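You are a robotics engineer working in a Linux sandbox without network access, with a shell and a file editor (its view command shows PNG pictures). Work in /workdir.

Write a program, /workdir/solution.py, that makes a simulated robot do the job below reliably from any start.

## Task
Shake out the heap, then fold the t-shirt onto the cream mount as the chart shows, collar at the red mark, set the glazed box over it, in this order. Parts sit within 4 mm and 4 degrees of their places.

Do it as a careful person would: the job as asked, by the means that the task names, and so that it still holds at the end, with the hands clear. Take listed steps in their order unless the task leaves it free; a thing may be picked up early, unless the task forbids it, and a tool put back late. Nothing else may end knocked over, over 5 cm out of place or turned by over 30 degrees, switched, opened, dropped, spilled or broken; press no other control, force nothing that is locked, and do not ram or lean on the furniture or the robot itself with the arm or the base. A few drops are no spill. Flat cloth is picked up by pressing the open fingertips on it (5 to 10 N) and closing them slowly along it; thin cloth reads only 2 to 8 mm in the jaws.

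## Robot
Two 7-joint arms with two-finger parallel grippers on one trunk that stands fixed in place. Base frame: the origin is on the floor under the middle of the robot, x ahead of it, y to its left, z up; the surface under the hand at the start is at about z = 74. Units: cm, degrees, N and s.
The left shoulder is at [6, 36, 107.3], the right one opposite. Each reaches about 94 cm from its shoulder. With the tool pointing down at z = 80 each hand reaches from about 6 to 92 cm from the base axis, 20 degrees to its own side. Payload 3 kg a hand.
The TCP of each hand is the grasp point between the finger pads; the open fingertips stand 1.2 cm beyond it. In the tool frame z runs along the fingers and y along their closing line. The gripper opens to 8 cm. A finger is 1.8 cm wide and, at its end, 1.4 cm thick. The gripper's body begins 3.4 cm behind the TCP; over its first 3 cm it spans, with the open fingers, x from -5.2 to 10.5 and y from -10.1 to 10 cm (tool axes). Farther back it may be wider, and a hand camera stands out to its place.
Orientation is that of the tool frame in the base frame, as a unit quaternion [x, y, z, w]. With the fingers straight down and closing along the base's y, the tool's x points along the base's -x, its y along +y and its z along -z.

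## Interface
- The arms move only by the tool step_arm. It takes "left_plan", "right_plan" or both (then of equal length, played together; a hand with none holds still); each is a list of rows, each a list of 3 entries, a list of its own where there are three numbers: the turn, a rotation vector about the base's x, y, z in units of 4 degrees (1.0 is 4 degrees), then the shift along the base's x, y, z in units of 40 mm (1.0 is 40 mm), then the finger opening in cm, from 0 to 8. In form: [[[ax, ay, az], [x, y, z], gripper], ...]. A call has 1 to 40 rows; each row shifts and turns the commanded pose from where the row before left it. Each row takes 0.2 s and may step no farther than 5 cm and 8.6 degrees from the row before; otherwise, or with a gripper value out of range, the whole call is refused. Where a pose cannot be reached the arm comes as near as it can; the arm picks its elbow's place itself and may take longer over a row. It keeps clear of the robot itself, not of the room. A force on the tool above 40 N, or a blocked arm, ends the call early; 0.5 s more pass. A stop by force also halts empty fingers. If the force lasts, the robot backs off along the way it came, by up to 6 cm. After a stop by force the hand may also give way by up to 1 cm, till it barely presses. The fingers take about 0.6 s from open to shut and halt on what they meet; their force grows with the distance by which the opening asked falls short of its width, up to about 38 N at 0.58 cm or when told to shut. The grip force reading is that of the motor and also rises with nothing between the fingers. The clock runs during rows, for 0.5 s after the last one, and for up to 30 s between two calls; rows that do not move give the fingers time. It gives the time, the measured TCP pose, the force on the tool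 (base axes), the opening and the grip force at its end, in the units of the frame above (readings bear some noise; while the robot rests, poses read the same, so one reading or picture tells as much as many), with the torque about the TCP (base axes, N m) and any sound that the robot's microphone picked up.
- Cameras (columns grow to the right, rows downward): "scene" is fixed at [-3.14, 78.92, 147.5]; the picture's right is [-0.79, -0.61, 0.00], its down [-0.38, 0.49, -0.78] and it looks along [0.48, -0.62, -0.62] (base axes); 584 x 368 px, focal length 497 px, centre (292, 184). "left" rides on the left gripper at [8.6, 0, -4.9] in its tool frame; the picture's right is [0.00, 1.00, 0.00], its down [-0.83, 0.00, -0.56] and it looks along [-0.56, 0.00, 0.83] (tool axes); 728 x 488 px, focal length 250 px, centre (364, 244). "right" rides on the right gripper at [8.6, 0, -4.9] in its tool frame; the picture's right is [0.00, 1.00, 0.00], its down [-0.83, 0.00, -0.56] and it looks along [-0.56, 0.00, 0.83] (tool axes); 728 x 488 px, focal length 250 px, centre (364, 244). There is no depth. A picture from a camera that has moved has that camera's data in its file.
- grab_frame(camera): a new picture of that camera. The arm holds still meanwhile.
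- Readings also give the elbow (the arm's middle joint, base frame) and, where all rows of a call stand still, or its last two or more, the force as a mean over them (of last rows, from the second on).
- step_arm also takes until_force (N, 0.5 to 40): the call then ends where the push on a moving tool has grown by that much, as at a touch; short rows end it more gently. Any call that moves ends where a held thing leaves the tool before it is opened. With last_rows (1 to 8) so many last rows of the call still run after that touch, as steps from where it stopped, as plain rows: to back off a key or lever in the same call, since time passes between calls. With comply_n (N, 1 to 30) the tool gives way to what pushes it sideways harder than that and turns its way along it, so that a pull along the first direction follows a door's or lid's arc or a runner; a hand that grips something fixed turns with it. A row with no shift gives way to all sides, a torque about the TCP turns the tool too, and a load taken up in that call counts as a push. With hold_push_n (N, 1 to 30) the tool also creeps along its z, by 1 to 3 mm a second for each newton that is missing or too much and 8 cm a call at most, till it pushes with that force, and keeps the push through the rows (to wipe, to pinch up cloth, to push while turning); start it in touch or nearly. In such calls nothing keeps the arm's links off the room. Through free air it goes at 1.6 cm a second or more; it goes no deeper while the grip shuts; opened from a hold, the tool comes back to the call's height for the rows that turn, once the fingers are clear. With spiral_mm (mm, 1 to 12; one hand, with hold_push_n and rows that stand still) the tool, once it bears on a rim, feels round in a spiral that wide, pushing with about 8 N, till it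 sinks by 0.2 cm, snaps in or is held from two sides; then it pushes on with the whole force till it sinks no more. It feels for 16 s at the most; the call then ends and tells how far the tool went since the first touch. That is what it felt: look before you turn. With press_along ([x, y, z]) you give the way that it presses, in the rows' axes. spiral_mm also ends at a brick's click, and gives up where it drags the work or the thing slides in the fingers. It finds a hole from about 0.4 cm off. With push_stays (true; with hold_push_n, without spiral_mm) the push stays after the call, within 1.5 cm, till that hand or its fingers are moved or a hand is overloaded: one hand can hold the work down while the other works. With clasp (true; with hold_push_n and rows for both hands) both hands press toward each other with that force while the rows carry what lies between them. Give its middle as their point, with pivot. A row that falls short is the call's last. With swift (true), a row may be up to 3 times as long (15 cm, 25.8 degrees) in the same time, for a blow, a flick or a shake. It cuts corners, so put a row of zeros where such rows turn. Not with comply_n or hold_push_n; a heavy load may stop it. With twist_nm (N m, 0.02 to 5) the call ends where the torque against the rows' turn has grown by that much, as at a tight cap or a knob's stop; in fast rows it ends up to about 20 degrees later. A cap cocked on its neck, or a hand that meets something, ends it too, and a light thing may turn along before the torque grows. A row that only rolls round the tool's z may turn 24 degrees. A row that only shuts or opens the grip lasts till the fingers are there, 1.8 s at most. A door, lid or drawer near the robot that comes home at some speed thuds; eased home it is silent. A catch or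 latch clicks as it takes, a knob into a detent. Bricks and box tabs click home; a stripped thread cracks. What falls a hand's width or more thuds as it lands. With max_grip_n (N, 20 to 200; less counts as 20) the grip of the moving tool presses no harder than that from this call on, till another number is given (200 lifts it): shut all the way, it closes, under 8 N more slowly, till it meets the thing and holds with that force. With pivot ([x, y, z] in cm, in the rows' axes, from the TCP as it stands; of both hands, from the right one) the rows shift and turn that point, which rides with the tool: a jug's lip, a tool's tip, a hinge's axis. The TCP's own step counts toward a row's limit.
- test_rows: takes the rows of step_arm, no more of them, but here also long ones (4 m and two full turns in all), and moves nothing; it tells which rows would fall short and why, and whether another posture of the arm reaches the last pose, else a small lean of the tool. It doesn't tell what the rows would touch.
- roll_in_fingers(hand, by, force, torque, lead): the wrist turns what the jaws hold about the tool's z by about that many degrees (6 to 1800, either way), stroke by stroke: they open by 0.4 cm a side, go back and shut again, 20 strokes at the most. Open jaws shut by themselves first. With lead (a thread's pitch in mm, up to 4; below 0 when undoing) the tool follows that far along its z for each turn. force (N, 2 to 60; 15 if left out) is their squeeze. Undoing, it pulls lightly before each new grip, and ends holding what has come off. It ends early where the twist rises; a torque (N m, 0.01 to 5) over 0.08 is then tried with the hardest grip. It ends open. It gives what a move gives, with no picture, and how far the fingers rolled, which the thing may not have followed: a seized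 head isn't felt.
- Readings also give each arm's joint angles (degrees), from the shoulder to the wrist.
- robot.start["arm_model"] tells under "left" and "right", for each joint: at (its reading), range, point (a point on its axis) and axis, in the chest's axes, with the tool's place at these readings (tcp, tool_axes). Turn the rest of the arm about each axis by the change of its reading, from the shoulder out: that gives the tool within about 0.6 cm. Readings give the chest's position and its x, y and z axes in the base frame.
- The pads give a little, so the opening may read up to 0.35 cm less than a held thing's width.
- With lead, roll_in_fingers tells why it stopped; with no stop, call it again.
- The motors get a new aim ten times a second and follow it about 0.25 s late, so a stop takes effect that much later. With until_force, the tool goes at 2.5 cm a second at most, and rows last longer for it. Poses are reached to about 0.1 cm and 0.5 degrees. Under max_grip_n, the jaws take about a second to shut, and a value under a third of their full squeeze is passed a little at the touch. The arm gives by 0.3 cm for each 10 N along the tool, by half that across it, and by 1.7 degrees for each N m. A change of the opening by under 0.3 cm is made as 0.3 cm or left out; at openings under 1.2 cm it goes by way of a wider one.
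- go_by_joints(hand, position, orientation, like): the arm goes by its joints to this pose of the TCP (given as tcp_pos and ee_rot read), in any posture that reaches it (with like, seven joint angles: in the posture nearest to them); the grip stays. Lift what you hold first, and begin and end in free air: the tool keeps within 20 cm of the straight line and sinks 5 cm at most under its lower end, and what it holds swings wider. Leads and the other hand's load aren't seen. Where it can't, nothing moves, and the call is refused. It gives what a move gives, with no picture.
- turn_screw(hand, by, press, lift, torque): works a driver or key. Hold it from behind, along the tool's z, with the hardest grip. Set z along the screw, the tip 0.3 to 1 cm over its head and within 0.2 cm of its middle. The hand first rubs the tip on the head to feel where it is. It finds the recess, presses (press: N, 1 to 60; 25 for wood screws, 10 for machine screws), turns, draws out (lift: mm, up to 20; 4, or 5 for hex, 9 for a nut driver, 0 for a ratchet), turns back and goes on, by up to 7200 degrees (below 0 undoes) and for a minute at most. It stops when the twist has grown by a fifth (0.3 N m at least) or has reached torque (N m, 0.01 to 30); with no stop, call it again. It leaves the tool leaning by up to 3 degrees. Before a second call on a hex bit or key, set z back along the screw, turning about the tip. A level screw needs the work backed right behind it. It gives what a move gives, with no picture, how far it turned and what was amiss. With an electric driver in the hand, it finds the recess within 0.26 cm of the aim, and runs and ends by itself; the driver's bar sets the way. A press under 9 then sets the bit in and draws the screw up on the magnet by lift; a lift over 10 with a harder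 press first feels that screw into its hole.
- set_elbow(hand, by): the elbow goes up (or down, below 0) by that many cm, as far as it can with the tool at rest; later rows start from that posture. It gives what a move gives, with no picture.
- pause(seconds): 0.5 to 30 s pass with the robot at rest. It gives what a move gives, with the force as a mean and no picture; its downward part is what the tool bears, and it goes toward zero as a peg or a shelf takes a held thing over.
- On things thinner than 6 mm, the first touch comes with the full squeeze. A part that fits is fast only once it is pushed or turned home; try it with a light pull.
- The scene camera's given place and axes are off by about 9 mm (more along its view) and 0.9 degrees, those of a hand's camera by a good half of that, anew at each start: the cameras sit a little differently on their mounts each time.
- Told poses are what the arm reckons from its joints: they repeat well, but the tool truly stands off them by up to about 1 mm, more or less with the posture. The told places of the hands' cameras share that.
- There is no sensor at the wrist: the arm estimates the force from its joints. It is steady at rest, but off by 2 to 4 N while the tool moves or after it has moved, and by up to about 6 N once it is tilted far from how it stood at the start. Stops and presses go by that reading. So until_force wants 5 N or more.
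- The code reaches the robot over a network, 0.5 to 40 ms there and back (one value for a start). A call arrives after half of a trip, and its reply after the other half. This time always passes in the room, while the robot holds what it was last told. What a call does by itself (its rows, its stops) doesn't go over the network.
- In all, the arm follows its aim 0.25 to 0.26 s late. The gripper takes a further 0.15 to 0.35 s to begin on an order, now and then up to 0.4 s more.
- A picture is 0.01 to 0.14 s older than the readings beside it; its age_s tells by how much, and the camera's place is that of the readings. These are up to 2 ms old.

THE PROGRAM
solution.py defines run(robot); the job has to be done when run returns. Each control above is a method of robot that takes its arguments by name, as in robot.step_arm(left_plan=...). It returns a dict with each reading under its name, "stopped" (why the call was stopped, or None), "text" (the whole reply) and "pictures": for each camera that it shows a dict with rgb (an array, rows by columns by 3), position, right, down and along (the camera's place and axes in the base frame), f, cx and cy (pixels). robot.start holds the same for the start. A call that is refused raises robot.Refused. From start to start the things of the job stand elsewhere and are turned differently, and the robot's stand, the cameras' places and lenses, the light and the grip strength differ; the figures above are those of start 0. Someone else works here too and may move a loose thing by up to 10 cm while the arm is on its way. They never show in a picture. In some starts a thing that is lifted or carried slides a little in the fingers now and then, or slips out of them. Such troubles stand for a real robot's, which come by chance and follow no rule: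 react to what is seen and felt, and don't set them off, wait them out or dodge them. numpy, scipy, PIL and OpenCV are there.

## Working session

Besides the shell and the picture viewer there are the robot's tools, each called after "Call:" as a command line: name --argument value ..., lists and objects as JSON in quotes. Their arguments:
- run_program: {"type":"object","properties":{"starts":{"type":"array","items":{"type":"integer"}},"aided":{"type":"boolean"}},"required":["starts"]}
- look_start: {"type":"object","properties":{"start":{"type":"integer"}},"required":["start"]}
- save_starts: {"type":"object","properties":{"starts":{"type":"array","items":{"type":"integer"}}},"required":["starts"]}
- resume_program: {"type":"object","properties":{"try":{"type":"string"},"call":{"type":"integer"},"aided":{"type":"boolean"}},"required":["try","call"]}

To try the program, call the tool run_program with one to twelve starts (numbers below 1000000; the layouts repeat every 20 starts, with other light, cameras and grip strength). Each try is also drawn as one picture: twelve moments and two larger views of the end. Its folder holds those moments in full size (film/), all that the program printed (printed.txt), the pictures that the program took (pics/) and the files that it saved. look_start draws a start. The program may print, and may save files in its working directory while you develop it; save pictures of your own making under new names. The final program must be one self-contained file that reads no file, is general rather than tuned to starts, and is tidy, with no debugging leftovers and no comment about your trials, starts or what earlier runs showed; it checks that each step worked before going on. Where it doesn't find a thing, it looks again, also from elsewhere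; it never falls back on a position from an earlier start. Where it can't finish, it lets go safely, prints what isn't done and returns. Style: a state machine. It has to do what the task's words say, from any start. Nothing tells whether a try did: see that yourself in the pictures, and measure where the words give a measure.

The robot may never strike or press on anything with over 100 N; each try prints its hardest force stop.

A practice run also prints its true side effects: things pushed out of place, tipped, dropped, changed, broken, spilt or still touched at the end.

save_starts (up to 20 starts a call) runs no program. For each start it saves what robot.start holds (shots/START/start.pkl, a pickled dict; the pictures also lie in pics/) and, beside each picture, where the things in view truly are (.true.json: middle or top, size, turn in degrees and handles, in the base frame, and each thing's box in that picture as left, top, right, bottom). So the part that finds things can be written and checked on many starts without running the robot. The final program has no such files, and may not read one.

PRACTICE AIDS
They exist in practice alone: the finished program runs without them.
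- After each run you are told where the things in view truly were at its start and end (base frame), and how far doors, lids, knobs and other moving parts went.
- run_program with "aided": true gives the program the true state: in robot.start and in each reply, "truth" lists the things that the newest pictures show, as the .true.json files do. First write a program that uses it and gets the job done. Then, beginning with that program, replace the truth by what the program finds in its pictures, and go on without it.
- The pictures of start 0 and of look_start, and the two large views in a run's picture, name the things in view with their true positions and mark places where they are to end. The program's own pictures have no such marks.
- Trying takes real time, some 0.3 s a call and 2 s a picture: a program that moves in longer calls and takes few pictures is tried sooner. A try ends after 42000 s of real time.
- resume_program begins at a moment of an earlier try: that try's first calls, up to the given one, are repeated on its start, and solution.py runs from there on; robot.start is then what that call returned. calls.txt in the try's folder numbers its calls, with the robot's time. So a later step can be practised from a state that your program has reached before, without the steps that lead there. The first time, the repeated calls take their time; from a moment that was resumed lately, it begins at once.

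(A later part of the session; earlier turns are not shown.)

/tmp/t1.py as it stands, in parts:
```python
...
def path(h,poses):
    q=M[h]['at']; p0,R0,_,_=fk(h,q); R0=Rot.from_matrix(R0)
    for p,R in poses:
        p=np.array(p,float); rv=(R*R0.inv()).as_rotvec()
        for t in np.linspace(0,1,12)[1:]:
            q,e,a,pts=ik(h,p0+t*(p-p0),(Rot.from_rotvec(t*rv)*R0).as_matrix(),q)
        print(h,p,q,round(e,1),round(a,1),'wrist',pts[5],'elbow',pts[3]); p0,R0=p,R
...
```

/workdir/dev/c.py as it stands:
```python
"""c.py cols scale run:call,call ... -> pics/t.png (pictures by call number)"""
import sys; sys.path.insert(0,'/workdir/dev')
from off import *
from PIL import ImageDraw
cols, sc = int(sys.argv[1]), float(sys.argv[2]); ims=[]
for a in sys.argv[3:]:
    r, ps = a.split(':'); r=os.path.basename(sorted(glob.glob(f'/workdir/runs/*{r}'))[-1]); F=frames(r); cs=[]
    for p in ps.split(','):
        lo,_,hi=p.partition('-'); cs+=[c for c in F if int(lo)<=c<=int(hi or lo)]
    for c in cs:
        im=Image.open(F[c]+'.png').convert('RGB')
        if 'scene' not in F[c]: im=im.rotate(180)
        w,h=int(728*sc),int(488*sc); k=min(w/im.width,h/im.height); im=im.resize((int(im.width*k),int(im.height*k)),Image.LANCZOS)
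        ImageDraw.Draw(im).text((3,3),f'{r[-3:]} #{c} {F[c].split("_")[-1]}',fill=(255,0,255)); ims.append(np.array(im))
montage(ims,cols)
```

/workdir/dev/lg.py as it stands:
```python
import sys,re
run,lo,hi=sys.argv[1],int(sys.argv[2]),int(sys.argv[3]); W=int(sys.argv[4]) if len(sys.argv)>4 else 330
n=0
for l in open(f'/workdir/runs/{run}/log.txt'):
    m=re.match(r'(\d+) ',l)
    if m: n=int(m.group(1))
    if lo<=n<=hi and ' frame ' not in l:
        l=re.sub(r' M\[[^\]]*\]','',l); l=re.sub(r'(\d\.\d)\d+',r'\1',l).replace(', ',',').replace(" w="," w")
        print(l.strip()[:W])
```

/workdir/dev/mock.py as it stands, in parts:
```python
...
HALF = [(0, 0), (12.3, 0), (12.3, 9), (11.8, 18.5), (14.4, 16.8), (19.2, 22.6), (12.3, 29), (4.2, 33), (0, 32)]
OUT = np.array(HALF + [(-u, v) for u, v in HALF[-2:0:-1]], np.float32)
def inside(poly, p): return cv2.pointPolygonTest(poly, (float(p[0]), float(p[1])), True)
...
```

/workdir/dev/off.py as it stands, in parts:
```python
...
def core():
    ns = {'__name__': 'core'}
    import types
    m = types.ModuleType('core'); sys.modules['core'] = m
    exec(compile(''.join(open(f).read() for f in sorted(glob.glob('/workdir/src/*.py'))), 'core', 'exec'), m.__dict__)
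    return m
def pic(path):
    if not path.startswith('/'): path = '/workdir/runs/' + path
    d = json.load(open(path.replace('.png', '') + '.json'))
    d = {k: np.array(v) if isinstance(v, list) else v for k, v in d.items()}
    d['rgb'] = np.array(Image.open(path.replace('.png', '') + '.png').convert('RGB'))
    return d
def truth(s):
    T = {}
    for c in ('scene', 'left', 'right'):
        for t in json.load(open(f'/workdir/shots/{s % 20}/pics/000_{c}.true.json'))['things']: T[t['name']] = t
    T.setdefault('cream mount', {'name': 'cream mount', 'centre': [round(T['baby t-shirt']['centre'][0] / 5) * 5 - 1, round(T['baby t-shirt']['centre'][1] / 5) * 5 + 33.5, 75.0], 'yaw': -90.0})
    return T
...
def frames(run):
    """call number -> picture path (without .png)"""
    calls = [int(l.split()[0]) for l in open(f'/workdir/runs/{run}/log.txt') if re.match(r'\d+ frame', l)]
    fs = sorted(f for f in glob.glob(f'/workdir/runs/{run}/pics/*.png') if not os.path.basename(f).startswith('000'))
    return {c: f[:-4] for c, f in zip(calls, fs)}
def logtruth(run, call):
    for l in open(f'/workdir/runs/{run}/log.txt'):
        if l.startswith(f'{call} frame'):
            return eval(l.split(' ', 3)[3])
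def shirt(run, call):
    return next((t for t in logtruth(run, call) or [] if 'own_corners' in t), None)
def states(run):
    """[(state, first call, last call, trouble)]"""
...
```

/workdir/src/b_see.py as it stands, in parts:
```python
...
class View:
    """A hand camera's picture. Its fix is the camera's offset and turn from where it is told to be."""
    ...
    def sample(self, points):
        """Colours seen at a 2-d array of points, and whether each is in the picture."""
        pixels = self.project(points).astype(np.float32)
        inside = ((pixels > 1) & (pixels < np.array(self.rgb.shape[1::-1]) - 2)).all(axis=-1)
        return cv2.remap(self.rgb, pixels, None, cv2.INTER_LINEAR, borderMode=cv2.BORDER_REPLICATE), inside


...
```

View /workdir/pics/t.png

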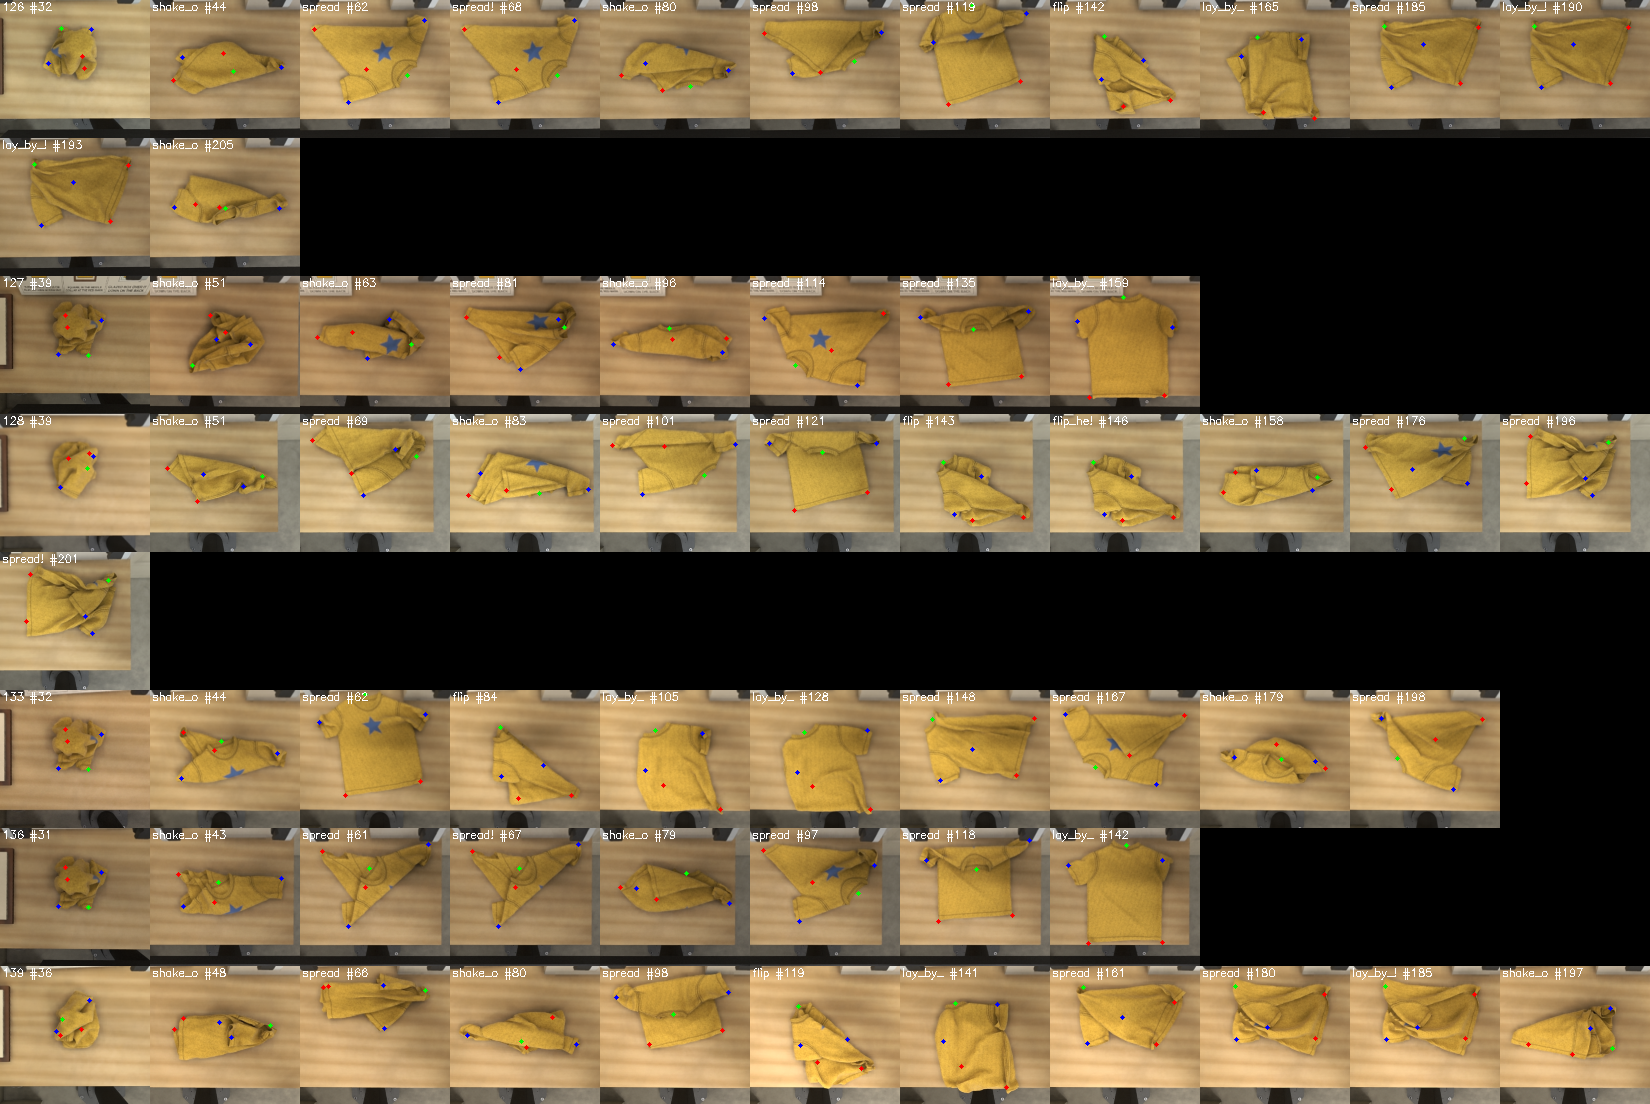

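```bash
cd /workdir; python3 dev/lg.py 015_start125 146 186 300; echo; python3 dev/lg.py 015_start136 145 175 300 | grep -v "^1[5][2-9]"
```

```text
146 t=245.6 w3507 n=2 [] l [45.0,44.0,104.0] F[-2.6,0.6,-1.0] g7.9/0 J[-115,65,116,143,-55,84,32] E28 | r [44.1,0.0,104.2] F[0.1,-0.7,-1.7] g7.9/0 J[-34,48,90,110,-29,85,68] E20
148 t=248.3 w3516 n=7 ['swift'] l [53.9,42.1,110.9] F[-0.2,-0.2,-2.0] g7.9/0 J[-98,55,113,123,-49,87,31] E24 | r [53.9,-42.0,110.9] F[0.3,-0.6,-0.5] g7.9/0 J[-95,62,113,122,-54,93,34] E26
149 t=253.0 w3528 n=0 ['hand','position','orientation','like'] l [54.0,41.9,110.9] F[-1.9,0.1,-1.5] g7.9/0 J[-7,-12,0,127,0,66,-7] E0
150 t=257.2 w3546 n=0 ['hand','position','orientation','like'] r [53.9,-42.0,111.0] F[-2.5,0.5,0.1] g7.9/0 J[-8,-13,0,127,0,66,-7] E-0
151 t=258.9 w3553 n=5 ['swift'] l [49.9,15.9,88.0] F[-1.4,-2.3,1.2] g7.9/0 J[8,8,16,141,-4,31,28] E1 | r [50.0,-15.9,87.9] F[2.0,-0.9,1.2] g7.9/0 J[7,9,17,141,-4,31,28] E2
152 t=261.3 w3558 n=0 ['hand','position','orientation','like'] l [49.9,16.0,87.9] F[-3.5,-1.0,1.7] g7.9/0 J[-51,31,73,138,-46,42,57] E16
153 t=263.6 w3564 n=0 ['hand','position','orientation','like'] r [50.0,-16.0,88.0] F[0.9,-0.2,0.1] g7.9/0 J[-51,31,73,138,-46,43,57] E16
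154 test left hand would fall short: row 10,11 (row 10: the arm would meet the other arm; short by 2.4 cm and 0.0 degrees; another posture of the arm reaches the last pose)
right hand would fall short: row 10,11 (row 10: the arm would meet the other arm; short by 0.8 cm and 0.0 degrees; another posture of
155 test left hand would fall short: row 10,11 (row 10: the arm would meet the other arm; short by 1.3 cm and 0.0 degrees; another posture of the arm reaches the last pose)
right hand would fall short: row 10,11 (row 10: the arm would meet the other arm; short by 0.9 cm and 0.0 degrees; another posture of
156 test left hand would fall short: row 10 (row 10: the arm would meet the other arm; short by 2.1 cm and 0.0 degrees; another posture of the arm reaches the last pose)
right hand would fall short: row 10 (row 10: the arm would meet the other arm; short by 1.0 cm and 0.0 degrees; another posture of the arm
157 test left hand would fall short: row 10 (row 10: the arm would meet the other arm; short by 2.0 cm and 0.0 degrees; another posture of the arm reaches the last pose)
right hand would fall short: row 10 (row 10: the arm would meet the other arm; short by 0.9 cm and 0.0 degrees; another posture of the arm
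158 test left hand would fall short: row 10 (row 10: the arm would meet the other arm; short by 2.0 cm and 0.0 degrees; another posture of the arm reaches the last pose)
right hand would fall short: row 10 (row 10: the arm would meet the other arm; short by 0.9 cm and 0.0 degrees; another posture of the arm
159 test left hand would fall short: row 10,11 (row 10: the arm would meet the other arm; short by 2.1 cm and 0.0 degrees; another posture of the arm reaches the last pose)
right hand would fall short: row 10,11 (row 10: the arm would meet the other arm; short by 0.8 cm and 0.0 degrees; another posture of
TROUBLE the hands can't get at the cloth l [50.0,16.0,88.0,-0.1,-0.1,-0.2] F[-1.1,-0.1,0.7] g7.9/0 | r [50.0,-16.0,88.1,-0.1,0.1,0.1] F[0.9,-0.2,0.1] g7.9/0
160 t=265.6 w3583 n=3 [] l [50.0,19.9,88.0] F[-0.4,-0.6,0.6] g3.5/0 J[-59,29,75,141,-46,41,52] E15 | r [49.9,-19.9,88.0] F[-0.1,-0.4,1.5] g3.5/0 J[-59,29,75,141,-46,41,52] E15
STATE fold_sides
161 t=267.5 w3592 n=6 ['swift'] l [44.9,44.0,103.8] F[-1.1,0.0,0.6] g7.9/0 J[-124,52,119,145,-46,74,25] E24 | r [44.0,0.0,104.2] F[-0.6,-1.1,-1.5] g7.9/0 J[-33,35,83,111,-18,80,59] E15
163 t=270.2 w3606 n=7 ['swift'] l [54.0,41.9,111.0] F[-0.4,0.9,0.6] g7.9/0 J[-106,41,114,124,-38,78,23] E19 | r [54.1,-41.9,110.9] F[-0.7,0.0,-0.2] g7.9/0 J[-101,50,112,123,-46,84,28] E23
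164 t=274.2 w3624 n=0 ['hand','position','orientation','like'] l [53.9,42.0,110.9] F[-0.8,0.2,-0.1] g7.9/0 J[-7,-12,0,127,0,66,-7] E0
165 t=278.9 w3647 n=0 ['hand','position','orientation','like'] r [54.0,-42.0,111.0] F[-0.1,0.7,-0.1] g7.9/0 J[-7,-12,0,127,0,66,-7] E0
166 t=280.8 w3656 n=6 ['swift'] l [50.0,16.0,87.9] F[-1.2,-1.3,0.7] g7.9/0 J[8,9,16,141,-5,31,28] E1 | r [49.9,-15.9,87.9] F[-0.5,-0.1,-0.2] g7.9/0 J[8,9,16,141,-5,31,28] E1
167 t=283.1 w3669 n=0 ['hand','position','orientation','like'] l [50.0,16.0,88.0] F[0.0,1.0,-0.9] g7.9/0 J[-51,31,73,137,-46,43,57] E16
168 t=285.5 w3680 n=0 ['hand','position','orientation','like'] r [49.9,-16.0,87.9] F[-0.2,-0.5,-2.6] g7.9/0 J[-51,31,73,138,-46,43,56] E16
169 test left hand would fall short: row 10,11 (row 10: the arm would meet the other arm; short by 1.7 cm and 0.0 degrees; another posture of the arm reaches the last pose)
right hand would fall short: row 10,11 (row 10: the arm would meet the other arm; short by 0.9 cm and 0.0 degrees; another posture of
170 test left hand would fall short: row 10 (row 10: the arm would meet the other arm; short by 3.1 cm and 0.0 degrees; another posture of the arm reaches the last pose)
right hand would fall short: row 10 (row 10: the arm would meet the other arm; short by 2.4 cm and 0.0 degrees; another posture of the arm
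171 test left hand would fall short: row 10,11 (row 10: the arm would meet the other arm; short by 2.5 cm and 0.0 degrees; another posture of the arm reaches the last pose)
right hand would fall short: row 10 (row 10: the arm would meet the other arm; short by 1.0 cm and 0.0 degrees; another posture of the
172 test left hand would fall short: row 10 (row 10: the arm would meet the other arm; short by 2.0 cm and 0.0 degrees; another posture of the arm reaches the last pose)
right hand would fall short: row 10 (row 10: the arm would meet the other arm; short by 1.0 cm and 0.0 degrees; another posture of the arm
173 test left hand would fall short: row 10 (row 10: the arm would meet the other arm; short by 2.0 cm and 0.0 degrees; another posture of the arm reaches the last pose)
right hand would fall short: row 10 (row 10: the arm would meet the other arm; short by 1.0 cm and 0.0 degrees; another posture of the arm
174 test left hand would fall short: row 10,11 (row 10: the arm would meet the other arm; short by 2.6 cm and 0.0 degrees; another posture of the arm reaches the last pose)
right hand would fall short: row 10 (row 10: the arm would meet the other arm; short by 0.8 cm and 0.0 degrees; another posture of the
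TROUBLE the hands can't get at the cloth l [50.0,16.0,88.0,-0.1,0.2,0.1] F[-1.6,0.2,0.6] g7.9/0 | r [50.0,-16.0,88.0,0.1,0.2,0.1] F[-0.2,-0.5,-2.6] g7.9/0
175 t=287.4 w3702 n=3 [] l [49.9,19.9,88.0] F[-0.1,-0.1,-0.7] g3.4/0 J[-59,29,75,140,-46,41,52] E15 | r [49.9,-19.9,88.0] F[1.0,0.6,0.1] g3.5/0 J[-59,30,76,141,-46,42,52] E16
STATE fold_sides
176 t=289.3 w3709 n=6 ['swift'] l [45.0,44.0,103.9] F[-1.4,-1.3,1.0] g7.9/0 J[-124,52,119,145,-46,73,25] E23 | r [44.1,-0.0,104.2] F[0.4,0.4,0.4] g7.9/0 J[-34,35,84,111,-17,80,59] E15
178 t=291.3 w3718 n=7 ['swift'] l [54.1,41.9,111.0] F[-1.7,-0.4,-0.4] g7.9/0 J[-106,41,113,124,-37,78,23] E19 | r [53.9,-41.9,110.9] F[-2.3,0.7,0.1] g7.9/0 J[-101,50,112,123,-45,84,28] E23
179 t=295.6 w3732 n=0 ['hand','position','orientation','like'] l [53.9,41.9,110.9] F[-0.3,-1.1,2.0] g7.9/0 J[-8,-12,0,127,0,66,-7] E-0
180 t=299.6 w3744 n=0 ['hand','position','orientation','like'] r [54.0,-42.0,110.9] F[-1.7,2.4,0.5] g7.9/0 J[-7,-12,0,127,0,66,-7] E-0
181 t=301.3 w3749 n=5 ['swift'] l [50.0,16.0,88.0] F[-1.7,-1.4,-0.2] g7.9/0 J[7,9,17,141,-5,32,28] E1 | r [50.0,-15.9,88.0] F[-0.6,-0.8,1.6] g7.9/0 J[7,9,17,141,-5,31,28] E2
182 t=303.6 w3759 n=0 ['hand','position','orientation','like'] l [50.0,16.0,88.0] F[-2.0,-0.3,-1.7] g7.9/0 J[-51,31,73,138,-46,43,57] E16
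183 t=306.0 w3766 n=0 ['hand','position','orientation','like'] r [50.0,-15.9,87.9] F[-0.5,0.8,0.6] g7.9/0 J[-51,31,72,138,-46,43,57] E16
184 test left hand would fall short: row 10,11 (row 10: the arm would meet the other arm; short by 2.1 cm and 0.0 degrees; another posture of the arm reaches the last pose)
right hand would fall short: row 10,11 (row 10: the arm would meet the other arm; short by 0.9 cm and 0.0 degrees; another posture of
185 test every row is in reach
186 t=308.6 w3781 n=12 [] l [28.0,15.7,82.5] F[-0.4,-1.6,1.6] g3.6/0 J[-62,32,83,163,-36,36,61] E19 | r [25.5,4.1,82.5] F[1.0,-3.1,-0.9] g3.5/0 J[-3,29,60,143,-52,33,101] E15 ['stops so far: 1,the hardest at 48 N','stopped in row 11 (right hand): the force on the tool passed its limit at 48 N (the r
TROUBLE stopped in row 11 (right hand): the force on the tool passed its limit at 48 N (the readings are from after the stop) (hand on the other arm); the commanded pose is now the measured one l [28.0,15.7,82.6,3.9,19.9,-2.8] F[-0.4,-1.6,1.6] g3.6/0 | r [25.5,4.1,82.5,-0.1,-0.1,-0.3] F[1.0,-3.1,-0.

145 t=238.1 w3235 n=7 ['swift'] l [53.9,41.9,111.0] F[-1.1,-1.5,-0.8] g8.0/0 J[-45,-16,35,127,10,66,-15] E-5 | r [53.9,-42.0,110.9] F[-1.3,-1.9,1.1] g7.9/0 J[-106,42,113,124,-39,79,24] E20
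146 t=242.1 w3243 n=0 ['hand','position','orientation','like'] r [54.0,-41.9,110.9] F[0.6,1.0,-1.0] g7.9/0 J[-8,-12,1,127,0,66,-7] E-0
147 t=244.6 w3248 n=6 ['swift'] l [50.0,17.0,87.9] F[-1.1,-1.4,-0.4] g8.0/0 J[-31,13,52,141,-20,32,37] E6 | r [49.9,-15.0,88.0] F[-1.4,-0.1,1.1] g7.9/0 J[7,9,18,140,-5,31,29] E2
148 t=245.9 w3251 n=0 ['hand','position','orientation','like'] l [50.0,17.0,88.0] F[-1.1,0.5,-0.4] g8.0/0 J[-53,31,74,138,-47,42,56] E16
149 t=248.9 w3258 n=0 ['hand','position','orientation','like'] r [50.0,-14.9,88.0] F[0.7,-1.0,0.1] g7.9/0 J[-49,31,72,137,-46,43,58] E16
150 test every row is in reach
151 t=251.6 w3264 n=11 [] l [49.8,19.6,82.0] F[-2.5,-1.2,-0.7] g3.5/0 J[-47,42,63,132,-45,50,49] E19 | r [26.1,13.1,81.9] F[-1.5,0.3,2.3] g3.6/0 J[11,41,55,126,-53,43,104] E17
161 t=271.8 w3751 n=7 [] l [49.5,9.1,86.7] F[-0.6,-1.1,-0.6] g2.6/0 J[-36,42,67,126,-39,54,56] E18 | r [26.2,-2.6,86.8] F[-0.4,0.2,-0.4] g2.6/0 J[-40,18,92,155,-37,32,86] E11
STATE fold_sides
162 t=273.8 w3757 n=7 ['swift'] l [44.9,45.0,104.0] F[-0.9,-0.8,-1.0] g8.0/0 J[-122,54,118,144,-48,76,25] E25 | r [44.0,0.9,104.2] F[1.5,1.1,1.5] g7.9/0 J[-32,37,83,110,-19,80,60] E16
164 t=275.9 w3763 n=7 ['swift'] l [54.0,41.9,110.9] F[-2.2,-1.5,-0.8] g8.0/0 J[-105,43,113,124,-40,79,24] E20 | r [54.0,-41.9,111.0] F[-1.0,1.6,0.3] g7.9/0 J[-99,52,112,123,-47,86,30] E23
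165 t=280.2 w3778 n=0 ['hand','position','orientation','like'] l [54.0,41.9,111.0] F[-1.4,-0.8,-1.4] g8.0/0 J[-7,-12,0,127,0,66,-7] E0
166 t=284.6 w3792 n=0 ['hand','position','orientation','like'] r [53.9,-41.9,111.0] F[0.2,1.3,1.0] g7.9/0 J[-7,-13,0,127,0,66,-7] E-0
167 t=286.4 w3798 n=6 ['swift'] l [49.9,17.0,87.9] F[-1.2,0.0,-0.4] g8.0/0 J[7,8,16,142,-5,31,27] E1 | r [50.0,-14.9,87.9] F[0.3,1.4,0.0] g7.9/0 J[8,9,17,140,-6,32,30] E2
168 t=288.8 w3806 n=0 ['hand','position','orientation','like'] l [50.0,17.0,88.0] F[-2.2,-1.2,-1.7] g8.0/0 J[-53,30,73,138,-46,42,56] E16
169 t=291.1 w3813 n=0 ['hand','position','orientation','like'] r [50.0,-14.9,88.0] F[-1.6,-0.3,1.2] g7.9/0 J[-49,31,72,137,-47,43,58] E16
170 test left hand would fall short: row 10,11 (row 10: the arm would meet the other arm; short by 0.9 cm and 0.0 degrees; another posture of the arm reaches the last pose)
right hand would fall short: row 10,11 (row 10: the arm would meet the other arm; short by 2.3 cm and 0.0 degrees; another posture of
171 test left hand would fall short: row 9,10 (row 9: the arm would meet the other arm; short by 1.0 cm and 0.0 degrees; another posture of the arm reaches the last pose)
right hand would fall short: row 10 (row 10: the arm would meet the other arm; short by 3.1 cm and 0.0 degrees; another posture of the ar
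172 test left hand would fall short: row 10 (row 10: the arm would meet the other arm; short by 1.0 cm and 0.0 degrees; another posture of the arm reaches the last pose)
right hand would fall short: row 10 (row 10: the arm would meet the other arm; short by 2.0 cm and 0.0 degrees; another posture of the arm
173 test left hand would fall short: row 10 (row 10: the arm would meet the other arm; short by 1.0 cm and 0.0 degrees; another posture of the arm reaches the last pose)
right hand would fall short: row 10 (row 10: the arm would meet the other arm; short by 1.4 cm and 0.0 degrees; another posture of the arm
174 test left hand would fall short: row 10 (row 10: the arm would meet the other arm; short by 1.0 cm and 0.0 degrees; another posture of the arm reaches the last pose)
right hand would fall short: row 10 (row 10: the arm would meet the other arm; short by 1.4 cm and 0.0 degrees; another posture of the arm
175 test left hand would fall short: row 10,11 (row 10: the arm would meet the other arm; short by 1.7 cm and 0.0 degrees; another posture of the arm reaches the last pose)
right hand would fall short: row 10,11 (row 10: the arm would meet the other arm; short by 1.2 cm and 0.0 degrees; another posture of
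TROUBLE the hands can't get at the cloth l [50.0,17.0,88.0,0.0,0.1,0.0] F[-1.4,0.1,-0.2] g8.0/0 | r [50.0,-15.0,88.0,-0.1,-0.2,0.0] F[-1.6,-0.3,1.2] g7.9/0
```

```bash
cd /workdir; python3 - <<'E'
import sys; sys.path.insert(0,'dev')
from off import *
r='015_start127'
for c in (159,180,200,220,236,241,243,252,266):
    T=logtruth(r,c); t=shirt(r,c)
    print(c, t and {k:t[k] for k in t if k!='corners'}, [x['centre']+[x.get('yaw')] for x in T if 'own_corners' not in x])
E
grep -h -o "'centre': \[[0-9.]*, [0-9.]*, 75.0\], 'yaw': [-0-9.]*" runs/0*/log.txt | sort | uniq -c | sort -rn | head -30; python3 -c "
import json;print(json.load(open('shots/7/pics/000_scene.true.json')))" | cut -c1-2500
```

```text
159 {'centre': [40.3, 0.5, 74.5], 'top_z': 77.2, 'own_corners': [[23.1, -12.6, 74.4], [22.6, 12.2, 74.1], [47.7, 16.3, 74.1], [45.8, -15.3, 74.1]], 'lies_open': 0.92, 'neck': [55.7, 1.0, 74.2]} [[71.7, -19.5, 77.5, 180.0], [44.0, 58.5, 75.0, -90.0]]
180 {'centre': [40.0, -1.5, 74.6], 'top_z': 77.0, 'own_corners': [[22.6, -12.6, 74.0], [23.1, 3.3, 76.0], [48.4, 2.5, 77.0], [44.7, -15.3, 74.2]], 'lies_open': 0.73, 'neck': [55.6, 0.6, 74.2]} [[71.7, -19.5, 77.5, 180.0], [44.0, 58.5, 75.0, -90.0]]
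200 {'centre': [39.4, 0.3, 74.7], 'top_z': 77.5, 'own_corners': [[22.2, -6.2, 75.0], [22.4, 2.0, 75.9], [47.9, 3.4, 76.8], [43.8, -2.8, 76.4]], 'lies_open': 0.55, 'neck': [55.0, 1.5, 74.2]} [[71.7, -19.5, 77.5, 180.0], [44.0, 58.5, 75.0, -90.0]]
220 {'centre': [44.5, 0.8, 75.3], 'top_z': 78.1, 'own_corners': [[54.5, -3.0, 74.2], [52.9, 6.3, 74.6], [46.0, 3.5, 75.6], [42.5, -3.2, 76.4]], 'lies_open': 0.28, 'neck': [52.7, 1.9, 74.2]} [[71.7, -19.5, 77.5, 180.0], [44.0, 58.5, 75.0, -90.0]]
236 {'centre': [46.7, 58.3, 77.5], 'top_z': 82.0, 'own_corners': [[51.2, 59.9, 75.7], [48.6, 56.1, 75.6], [53.2, 47.5, 75.2], [55.3, 63.2, 76.3]], 'lies_open': 0.28, 'neck': [49.5, 58.0, 76.0]} [[71.7, -19.5, 77.5, 180.0], [44.0, 58.5, 75.0, -90.0]]
241 {'centre': [44.1, 58.6, 77.1], 'top_z': 81.2, 'own_corners': [[48.6, 61.1, 75.7], [46.7, 56.4, 75.6], [51.8, 48.3, 75.3], [51.9, 66.1, 76.4]], 'lies_open': 0.29, 'neck': [47.4, 58.8, 75.9]} [[71.7, -19.5, 77.5, 180.0], [44.0, 58.5, 75.0, -90.0]]
243 {'centre': [44.1, 58.6, 77.1], 'top_z': 81.2, 'own_corners': [[48.6, 61.1, 75.7], [46.7, 56.4, 75.6], [51.8, 48.3, 75.3], [51.9, 66.1, 76.4]], 'lies_open': 0.29, 'neck': [47.4, 58.8, 75.9]} [[71.7, -19.5, 77.5, 180.0], [44.0, 58.5, 75.0, -90.0]]
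252 {'centre': [44.1, 58.6, 77.1], 'top_z': 81.2, 'own_corners': [[48.6, 61.1, 75.7], [46.7, 56.4, 75.6], [51.8, 48.3, 75.3], [51.9, 66.1, 76.4]], 'lies_open': 0.29, 'neck': [47.4, 58.8, 75.9]} [[41.4, -5.3, 77.5, 90.0], [44.0, 58.5, 75.0, -90.0]]
266 {'centre': [44.1, 58.7, 77.1], 'top_z': 80.5, 'own_corners': [[48.6, 61.0, 75.7], [46.7, 56.4, 75.6], [52.1, 48.9, 75.2], [51.7, 66.5, 76.2]], 'lies_open': 0.29, 'neck': [47.4, 58.8, 75.9]} [[43.9, 58.5, 78.5, 90.0], [43.9, 58.5, 75.0, -90.0]]
    688 'centre': [44.0, 58.5, 75.0], 'yaw': -90.0
    124 'centre': [54.0, 68.5, 75.0], 'yaw': -90.0
    109 'centre': [49.0, 63.5, 75.0], 'yaw': -90.0
     88 'centre': [54.0, 58.5, 75.0], 'yaw': -90.0
     88 'centre': [44.0, 68.5, 75.0], 'yaw': -90.0
     62 'centre': [49.0, 58.5, 75.0], 'yaw': -90.0
     12 'centre': [44.0, 63.5, 75.0], 'yaw': -90.0
      9 'centre': [44.0, 58.6, 75.0], 'yaw': -90.0
      9 'centre': [43.9, 58.5, 75.0], 'yaw': -90.0
      3 'centre': [53.9, 68.6, 75.0], 'yaw': -90.0
      3 'centre': [53.9, 58.6, 75.0], 'yaw': -90.0
      3 'centre': [49.1, 63.6, 75.0], 'yaw': -90.0
      3 'centre': [48.9, 63.6, 75.0], 'yaw': -90.0
      3 'centre': [44.2, 58.6, 75.0], 'yaw': -90.0
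      3 'centre': [44.1, 58.6, 75.0], 'yaw': -90.0
{'time_s': 0.0, 'things': [{'name': 'baby t-shirt', 'centre': [44.9, 26.0, 77.2], 'corners': [[36.6, 21.5, 75.0], [49.4, 15.9, 74.4], [53.4, 30.2, 75.2], [37.6, 32.3, 74.6]], 'top_z': 84.7, 'own_corners': [[49.8, 29.3, 74.2], [45.7, 28.4, 74.2], [36.9, 31.5, 74.5], [48.1, 17.3, 74.1]], 'lies_open': 0.24, 'neck': [36.6, 21.5, 75.0], 'box': [249, 209, 338, 286]}, {'name': 'glazed box', 'centre': [42.6, -12.0, 77.5], 'size': [21.8, 24.8, 7.0], 'yaw': 176.0, 'tilt': 0, 'foot_top_z': [74.0, 81.0], 'box': [345, 117, 487, 222]}, {'name': 'cream mount', 'centre': [44.0, 58.5, 75.0], 'size': [19.0, 22.0, 0.9], 'yaw': -90.0, 'tilt': 0, 'foot_top_z': [74.6, 75.5], 'box': [78, 280, 242, 368]}, {'name': 'box frame back', 'centre': [44.0, 58.5, 74.4], 'size': [22.2, 25.2, 0.9], 'yaw': -90.0, 'tilt': 0, 'foot_top_z': [74.0, 74.9], 'box': [66, 273, 256, 368]}, {'name': 'folding chart', 'centre': [66.0, 23.2, 87.3], 'size': [42.0, 19.3, 26.5], 'yaw': -90.0, 'tilt': 0, 'foot_top_z': [74.0, 100.5], 'box': [140, 57, 331, 266]}, {'name': 'card tray', 'centre': [73.1, 64.6, 76.7], 'size': [25.0, 21.0, 5.5], 'yaw': 88.0, 'tilt': 0, 'foot_top_z': [74.0, 79.5], 'box': [0, 204, 137, 346]}]}
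```

```bash
cd /workdir; for a in "126 63 65" "136 62 64" "125 107 109" "128 197 198" "121 103 105"; do set -- $a; echo "== $1"; python3 dev/lg.py 015_start$1 $2 $3 200 | grep -v "^[0-9]* t="; done; for a in "123 84 91" "124 186 194" "124 217 222" "124 138 146"; do set -- $a; echo "== $1"; python3 dev/lg.py 015_start$1 $2 $3 230 | grep -E "hold_push|left the" | sed 's/J\[[^]]*\]//g' | head -4; done; echo; grep -h hold_push runs/015_*/log.txt | grep -o "g[0-9.]*/[0-9]*" | cut -c2-5 | sort -n | tr '\n' ' '
```

```text
== 126
TROUBLE the hands can't get at the cloth l [54.1,42.0,111.0,-0.3,0.0,0.0] F[-1.8,-1.8,0.9] g8.0/0 | r [54.0,-42.0,111.0,-0.1,0.1,-0.0] F[-0.7,0.7,0.9] g7.9/0
== 136
TROUBLE the hands can't get at the cloth l [54.0,42.0,111.0,0.1,-0.0,0.2] F[0.2,0.1,-1.6] g7.9/0 | r [54.0,-42.0,110.9,0.0,0.0,-0.1] F[-1.7,0.4,2.2] g7.9/0
== 125
TROUBLE the hands can't get at the cloth l [54.0,42.0,111.0,-0.2,-0.0,-0.1] F[-1.6,0.3,1.0] g7.9/0 | r [54.1,-42.0,111.0,-0.0,-0.1,-0.2] F[0.4,1.5,0.4] g7.9/0
== 128
TROUBLE the hands can't get at the cloth l [54.0,42.0,111.0,-0.3,0.0,0.0] F[-0.3,-2.8,0.3] g8.0/0 | r [54.0,-42.0,111.0,-0.2,-0.1,-0.2] F[0.0,-0.1,-0.8] g7.9/0
== 121
TROUBLE the hands can't get at the cloth l [54.0,42.0,111.0,0.0,0.1,0.0] F[-3.1,-0.6,-0.5] g7.9/0 | r [54.0,-42.0,111.0,-0.2,-0.1,-0.1] F[0.2,-0.4,-1.1] g7.9/0
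== 123
88 t=149.2 w2269 n=10 ['hold_push_n'] l [41.2,19.8,75.6] F[0.2,-3.3,6.9] g0.3/28  E17 | r [43.5,-17.7,75.6] F[-0.7,2.1,6.6] g0.7/3  E17
TROUBLE stopped in row 3 (right hand): the held thing left the tool; the commanded pose is now the measured one l [40.9,19.9,86.0,0.1,1.7,-1.5] F[0.7,0.3,-0.5] g0.3/28 | r [42.9,-18.1,86.1,-0.0,1.8,1.1] F[0.4,0.4,-1.1] g0.0/8
== 124
191 t=356.8 w4985 n=10 ['hold_push_n'] l [35.4,9.0,75.5] F[2.6,0.6,7.2] g0.3/18  E23 | r [53.1,-16.0,75.8] F[-2.1,2.5,7.0] g0.7/2  E18
TROUBLE stopped in row 4 (right hand): the held thing left the tool; the commanded pose is now the measured one l [36.1,10.3,86.3,-74.5,2.0,1.1] F[-0.6,-0.5,-0.2] g0.3/19 | r [50.8,-16.2,86.6,-0.4,1.8,1.0] F[-0.5,0.7,0.1] g0.0/15
== 124
219 t=417.1 w5734 n=10 ['hold_push_n'] l [38.7,11.2,75.4] F[0.1,-0.6,6.9] g0.2/14  E17 | r [40.7,-20.6,76.0] F[-1.9,1.1,7.1] g0.7/3  E17
TROUBLE stopped in row 4 (right hand): the held thing left the tool; the commanded pose is now the measured one l [38.9,12.6,88.1,-0.2,2.7,-0.6] F[0.5,0.2,-0.4] g0.2/13 | r [40.4,-19.8,88.6,0.1,2.1,0.9] F[-2.4,1.0,-0.8] g0.0/12
== 124
144 t=263.0 w3513 n=10 ['hold_push_n'] l [49.0,3.9,75.8] F[-2.2,0.0,7.2] g0.0/16  E22 | r [28.4,-15.9,75.6] F[0.1,0.5,7.1] g0.7/2  E8

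0.00 0.13 0.15 0.17 0.19 0.20 0.20 0.21 0.22 0.22 0.23 0.23 0.23 0.23 0.24 0.24 0.24 0.24 0.24 0.24 0.24 0.24 0.24 0.24 0.24 0.24 0.24 0.24 0.25 0.25 0.25 0.25 0.25 0.25 0.25 0.25 0.25 0.25 0.25 0.25 0.25 0.25 0.26 0.26 0.26 0.26 0.26 0.26 0.27 0.27 0.27 0.27 0.27 0.27 0.27 0.27 0.27 0.28 0.28 0.28 0.28 0.28 0.28 0.28 0.28 0.29 0.29 0.29 0.29 0.29 0.29 0.29 0.29 0.29 0.30 0.30 0.30 0.30 0.30 0.30 0.30 0.30 0.31 0.31 0.31 0.31 0.32 0.32 0.32 0.32 0.32 0.32 0.32 0.32 0.32 0.32 0.32 0.33 0.34 0.34 0.34 0.34 0.34 0.34 0.34 0.34 0.35 0.35 0.35 0.36 0.36 0.36 0.36 0.36 0.38 0.38 0.38 0.41 0.41 0.41 0.41 0.42 0.42 0.43 0.45 0.46 0.47 0.53 0.56 0.57 0.59 0.59 0.59 0.59 0.59 0.63 0.63 0.63 0.63 0.63 0.64 0.65 0.65 0.65 0.65 0.65 0.65 0.66 0.66 0.66 0.67 0.67 0.67 0.69 0.70 0.70 0.70 0.70 0.70 0.70 0.72 0.73 0.73 0.73 0.73 0.76 0.76 0.76 0.76 0.78 0.78 0.79 0.79 0.79 0.80 0.82 0.82 0.85 8.00 
```

```bash
cd /workdir; python3 dev/c.py 3 0.62 015_start136:163 015_start127:180,200,220,225,150 015_start120:126,135 015_start133:71-78 2>&1; python3 - <<'E'
import sys; sys.path.insert(0,'/workdir/dev')
from off import *
for s in (120,133,136,125):
    r=f'015_start{s}'; F=frames(r)
    print(s,[(st[0],[c for c in F if st[1]<=c<=st[2] and 'scene' in F[c]]) for st in states(r) if st[0]=='lay_by_hem'])
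E
```

```text
120 [('lay_by_hem', [126]), ('lay_by_hem', [150])]
133 [('lay_by_hem', [76]), ('lay_by_hem', [96]), ('lay_by_hem', [119])]
136 [('lay_by_hem', [133])]
125 [('lay_by_hem', [136])]
```

View /workdir/pics/t.png

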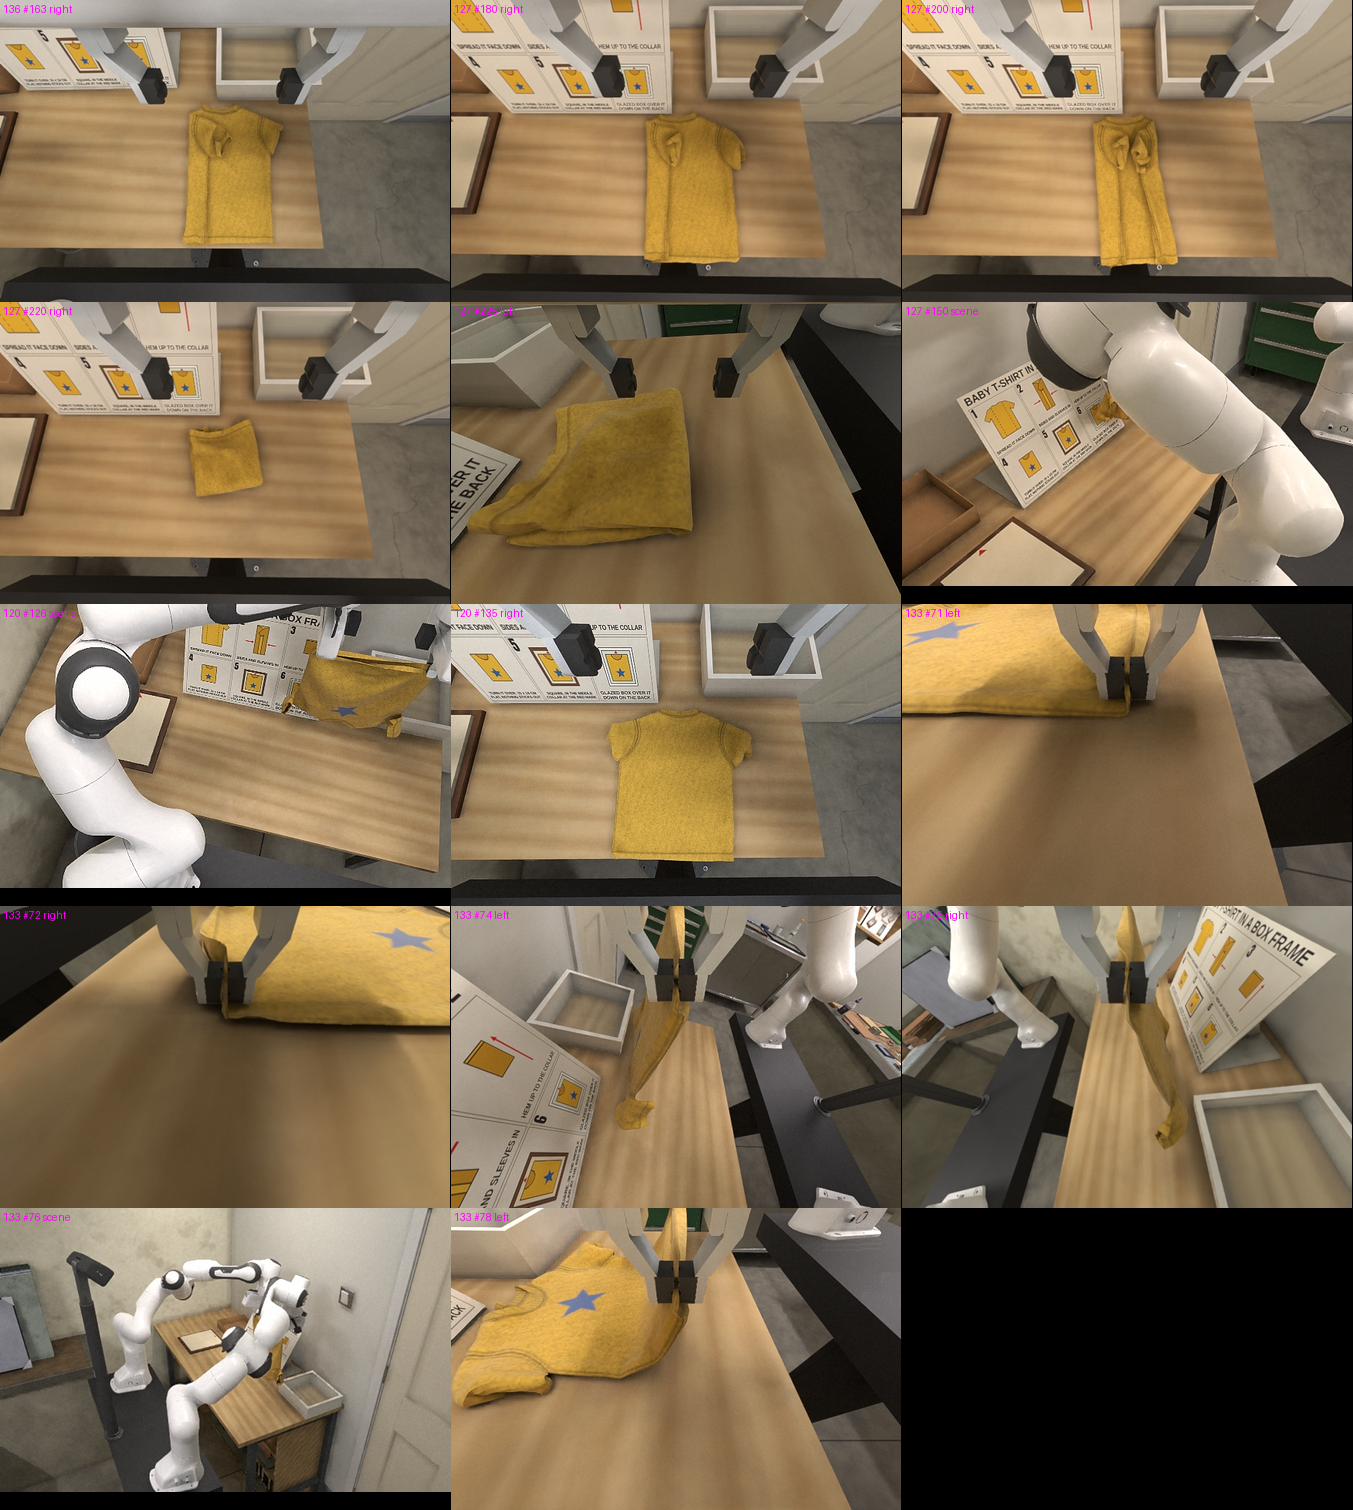

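```bash
cd /workdir; cat > /tmp/wb.py <<'E'
import sys; sys.path.insert(0,'/workdir/dev')
from off import *
C=core()
rows=[]
for r in sorted(glob.glob('/workdir/runs/01[0-5]_start*')):
    r=os.path.basename(r); s=int(r.split('start')[1]); m=np.array(truth(s)['cream mount']['centre'])
    try: F=frames(r)
    except Exception: continue
    for cam,cs in (('left',(3,5,7,9)),('right',(11,13,15,17))):
        if not all(c in F and cam in F[c] for c in cs): continue
        fg=[];wd=[]
        for c in cs:
            v=C.View(pic(F[c]),np.zeros(6))
            p=v.picture; R=np.array([p['right'],p['down'],p['along']]).T
            # finger links in camera pixels
            patch=np.concatenate([v.rgb[420:450,x:x+14].reshape(-1,3) for x in (150,564)])
            fg.append(np.median(patch,0))
            P=np.array([[[m[0]-18+dx,m[1]-20-dy,74] for dx in np.arange(0,3,.5)] for dy in np.arange(0,25,.5)])
            col,ins=v.sample(P)
            if ins.sum()>50: wd.append(np.median(col[ins],0))
        L=lambda a: np.round([np.log(a[0]/a[2]),2*np.log(a[1])-np.log(a[0]*a[2])],2)
        f=np.median(fg,0); w=np.median(wd,0)
        rows.append([*L(f),*L(w),*(L(w)-L(f))])
        if r.startswith('015'): print(r,cam,'finger',f.round(),L(f),[L(x)[0] for x in fg],'wood',L(w),'diff',(L(w)-L(f)).round(2))
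rows=np.array(rows); print(len(rows),rows.min(0),rows.max(0),rows.std(0).round(3))
im=np.array(Image.open(F[11]+'.png').convert('RGB')); 
for x in (150,564): cv2.rectangle(im,(x,420),(x+14,450),(255,0,0))
Image.fromarray(im[244:]).save('/workdir/pics/t.png')
E
python3 /tmp/wb.py | sed 's/np.float32//g'
```

```text
015_start120 left finger [113. 115. 107.] [0.05 0.09] [(0.03), (0.04), (0.08), (0.04)] wood [0.33 0.12] diff [0.28 0.03]
015_start120 right finger [150. 151. 151.] [-0.01  0.01] [(-0.01), (0.01), (-0.0), (-0.01)] wood [0.44 0.15] diff [0.45 0.14]
015_start121 left finger [105. 106.  98.] [0.07 0.08] [(0.06), (0.08), (0.05), (0.1)] wood [0.39 0.14] diff [0.32 0.06]
015_start121 right finger [114. 116. 113.] [0.01 0.04] [(0.01), (0.02), (-0.04), (-0.0)] wood [0.45 0.18] diff [0.44 0.14]
015_start122 left finger [109. 106.  98.] [0.11 0.06] [(0.13), (0.11), (0.11), (0.1)] wood [0.46 0.11] diff [0.35 0.05]
015_start122 right finger [142. 112.  93.] [ 0.42 -0.05] [(0.42), (0.43), (0.39), (0.42)] wood [0.93 0.1 ] diff [0.51 0.15]
015_start123 left finger [116. 109.  96.] [0.18 0.07] [(0.15), (0.19), (0.17), (0.19)] wood [0.42 0.13] diff [0.24 0.06]
015_start123 right finger [136. 131. 117.] [0.15 0.08] [(0.16), (0.18), (0.11), (0.13)] wood [0.63 0.19] diff [0.48 0.11]
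015_start124 left finger [150. 146. 135.] [0.11 0.06] [(0.09), (0.15), (0.21), (0.09)] wood [0.5  0.11] diff [0.39 0.05]
015_start124 right finger [159. 163. 160.] [-0.01  0.04] [(0.0), (0.07), (-0.0), (-0.01)] wood [0.49 0.13] diff [0.5  0.09]
015_start125 left finger [116. 106.  92.] [0.23 0.06] [(0.22), (0.25), (0.23), (0.21)] wood [0.57 0.19] diff [0.34 0.13]
015_start125 right finger [111. 120. 119.] [-0.07  0.09] [(-0.07), (-0.04), (0.01), (-0.07)] wood [0.4  0.19] diff [0.47 0.1 ]
015_start126 left finger [123. 128. 121.] [0.02 0.1 ] [(0.01), (0.06), (0.03), (-0.0)] wood [0.39 0.21] diff [0.37 0.11]
015_start126 right finger [163. 165. 163.] [0.   0.02] [(0.0), (0.06), (0.0), (-0.01)] wood [0.54 0.18] diff [0.54 0.16]
015_start127 left finger [109. 105.  92.] [0.17 0.08] [(0.11), (0.18), (0.22), (0.11)] wood [0.56 0.16] diff [0.39 0.08]
015_start127 right finger [150. 142. 132.] [0.13 0.02] [(0.16), (0.14), (0.1), (0.12)] wood [0.59 0.1 ] diff [0.46 0.08]
015_start128 left finger [106. 105.  96.] [0.1  0.07] [(0.1), (0.11), (0.16), (0.15)] wood [0.49 0.15] diff [0.39 0.08]
015_start128 right finger [180. 185. 183.] [-0.02  0.04] [(-0.01), (0.03), (-0.01), (-0.03)] wood [0.53 0.2 ] diff [0.55 0.16]
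015_start133 left finger [113. 107.  96.] [0.16 0.06] [(0.16), (0.16), (0.18), (0.17)] wood [0.48 0.17] diff [0.32 0.11]
015_start133 right finger [125. 122. 111.] [0.12 0.08] [(0.11), (0.16), (0.16), (0.14)] wood [0.56 0.16] diff [0.44 0.08]
015_start136 left finger [104. 100.  92.] [0.12 0.05] [(0.14), (0.12), (0.17), (0.1)] wood [0.48 0.2 ] diff [0.36 0.15]
015_start136 right finger [135. 132. 125.] [0.07 0.03] [(0.06), (0.14), (0.07), (0.06)] wood [0.57 0.17] diff [0.5  0.14]
015_start139 left finger [125. 123. 107.] [0.15 0.12] [(0.15), (0.11), (0.18), (0.16)] wood [0.49 0.14] diff [0.34 0.02]
015_start139 right finger [143. 137. 124.] [0.14 0.06] [(0.11), (0.14), (0.16), (0.1)] wood [0.59 0.17] diff [0.45 0.11]
111 [-0.08       -0.05        0.33        0.04        0.23999998  0.01      ] [0.42       0.12       0.93       0.22       0.54999995 0.17999999] [0.082 0.031 0.083 0.033 0.071 0.038]
```

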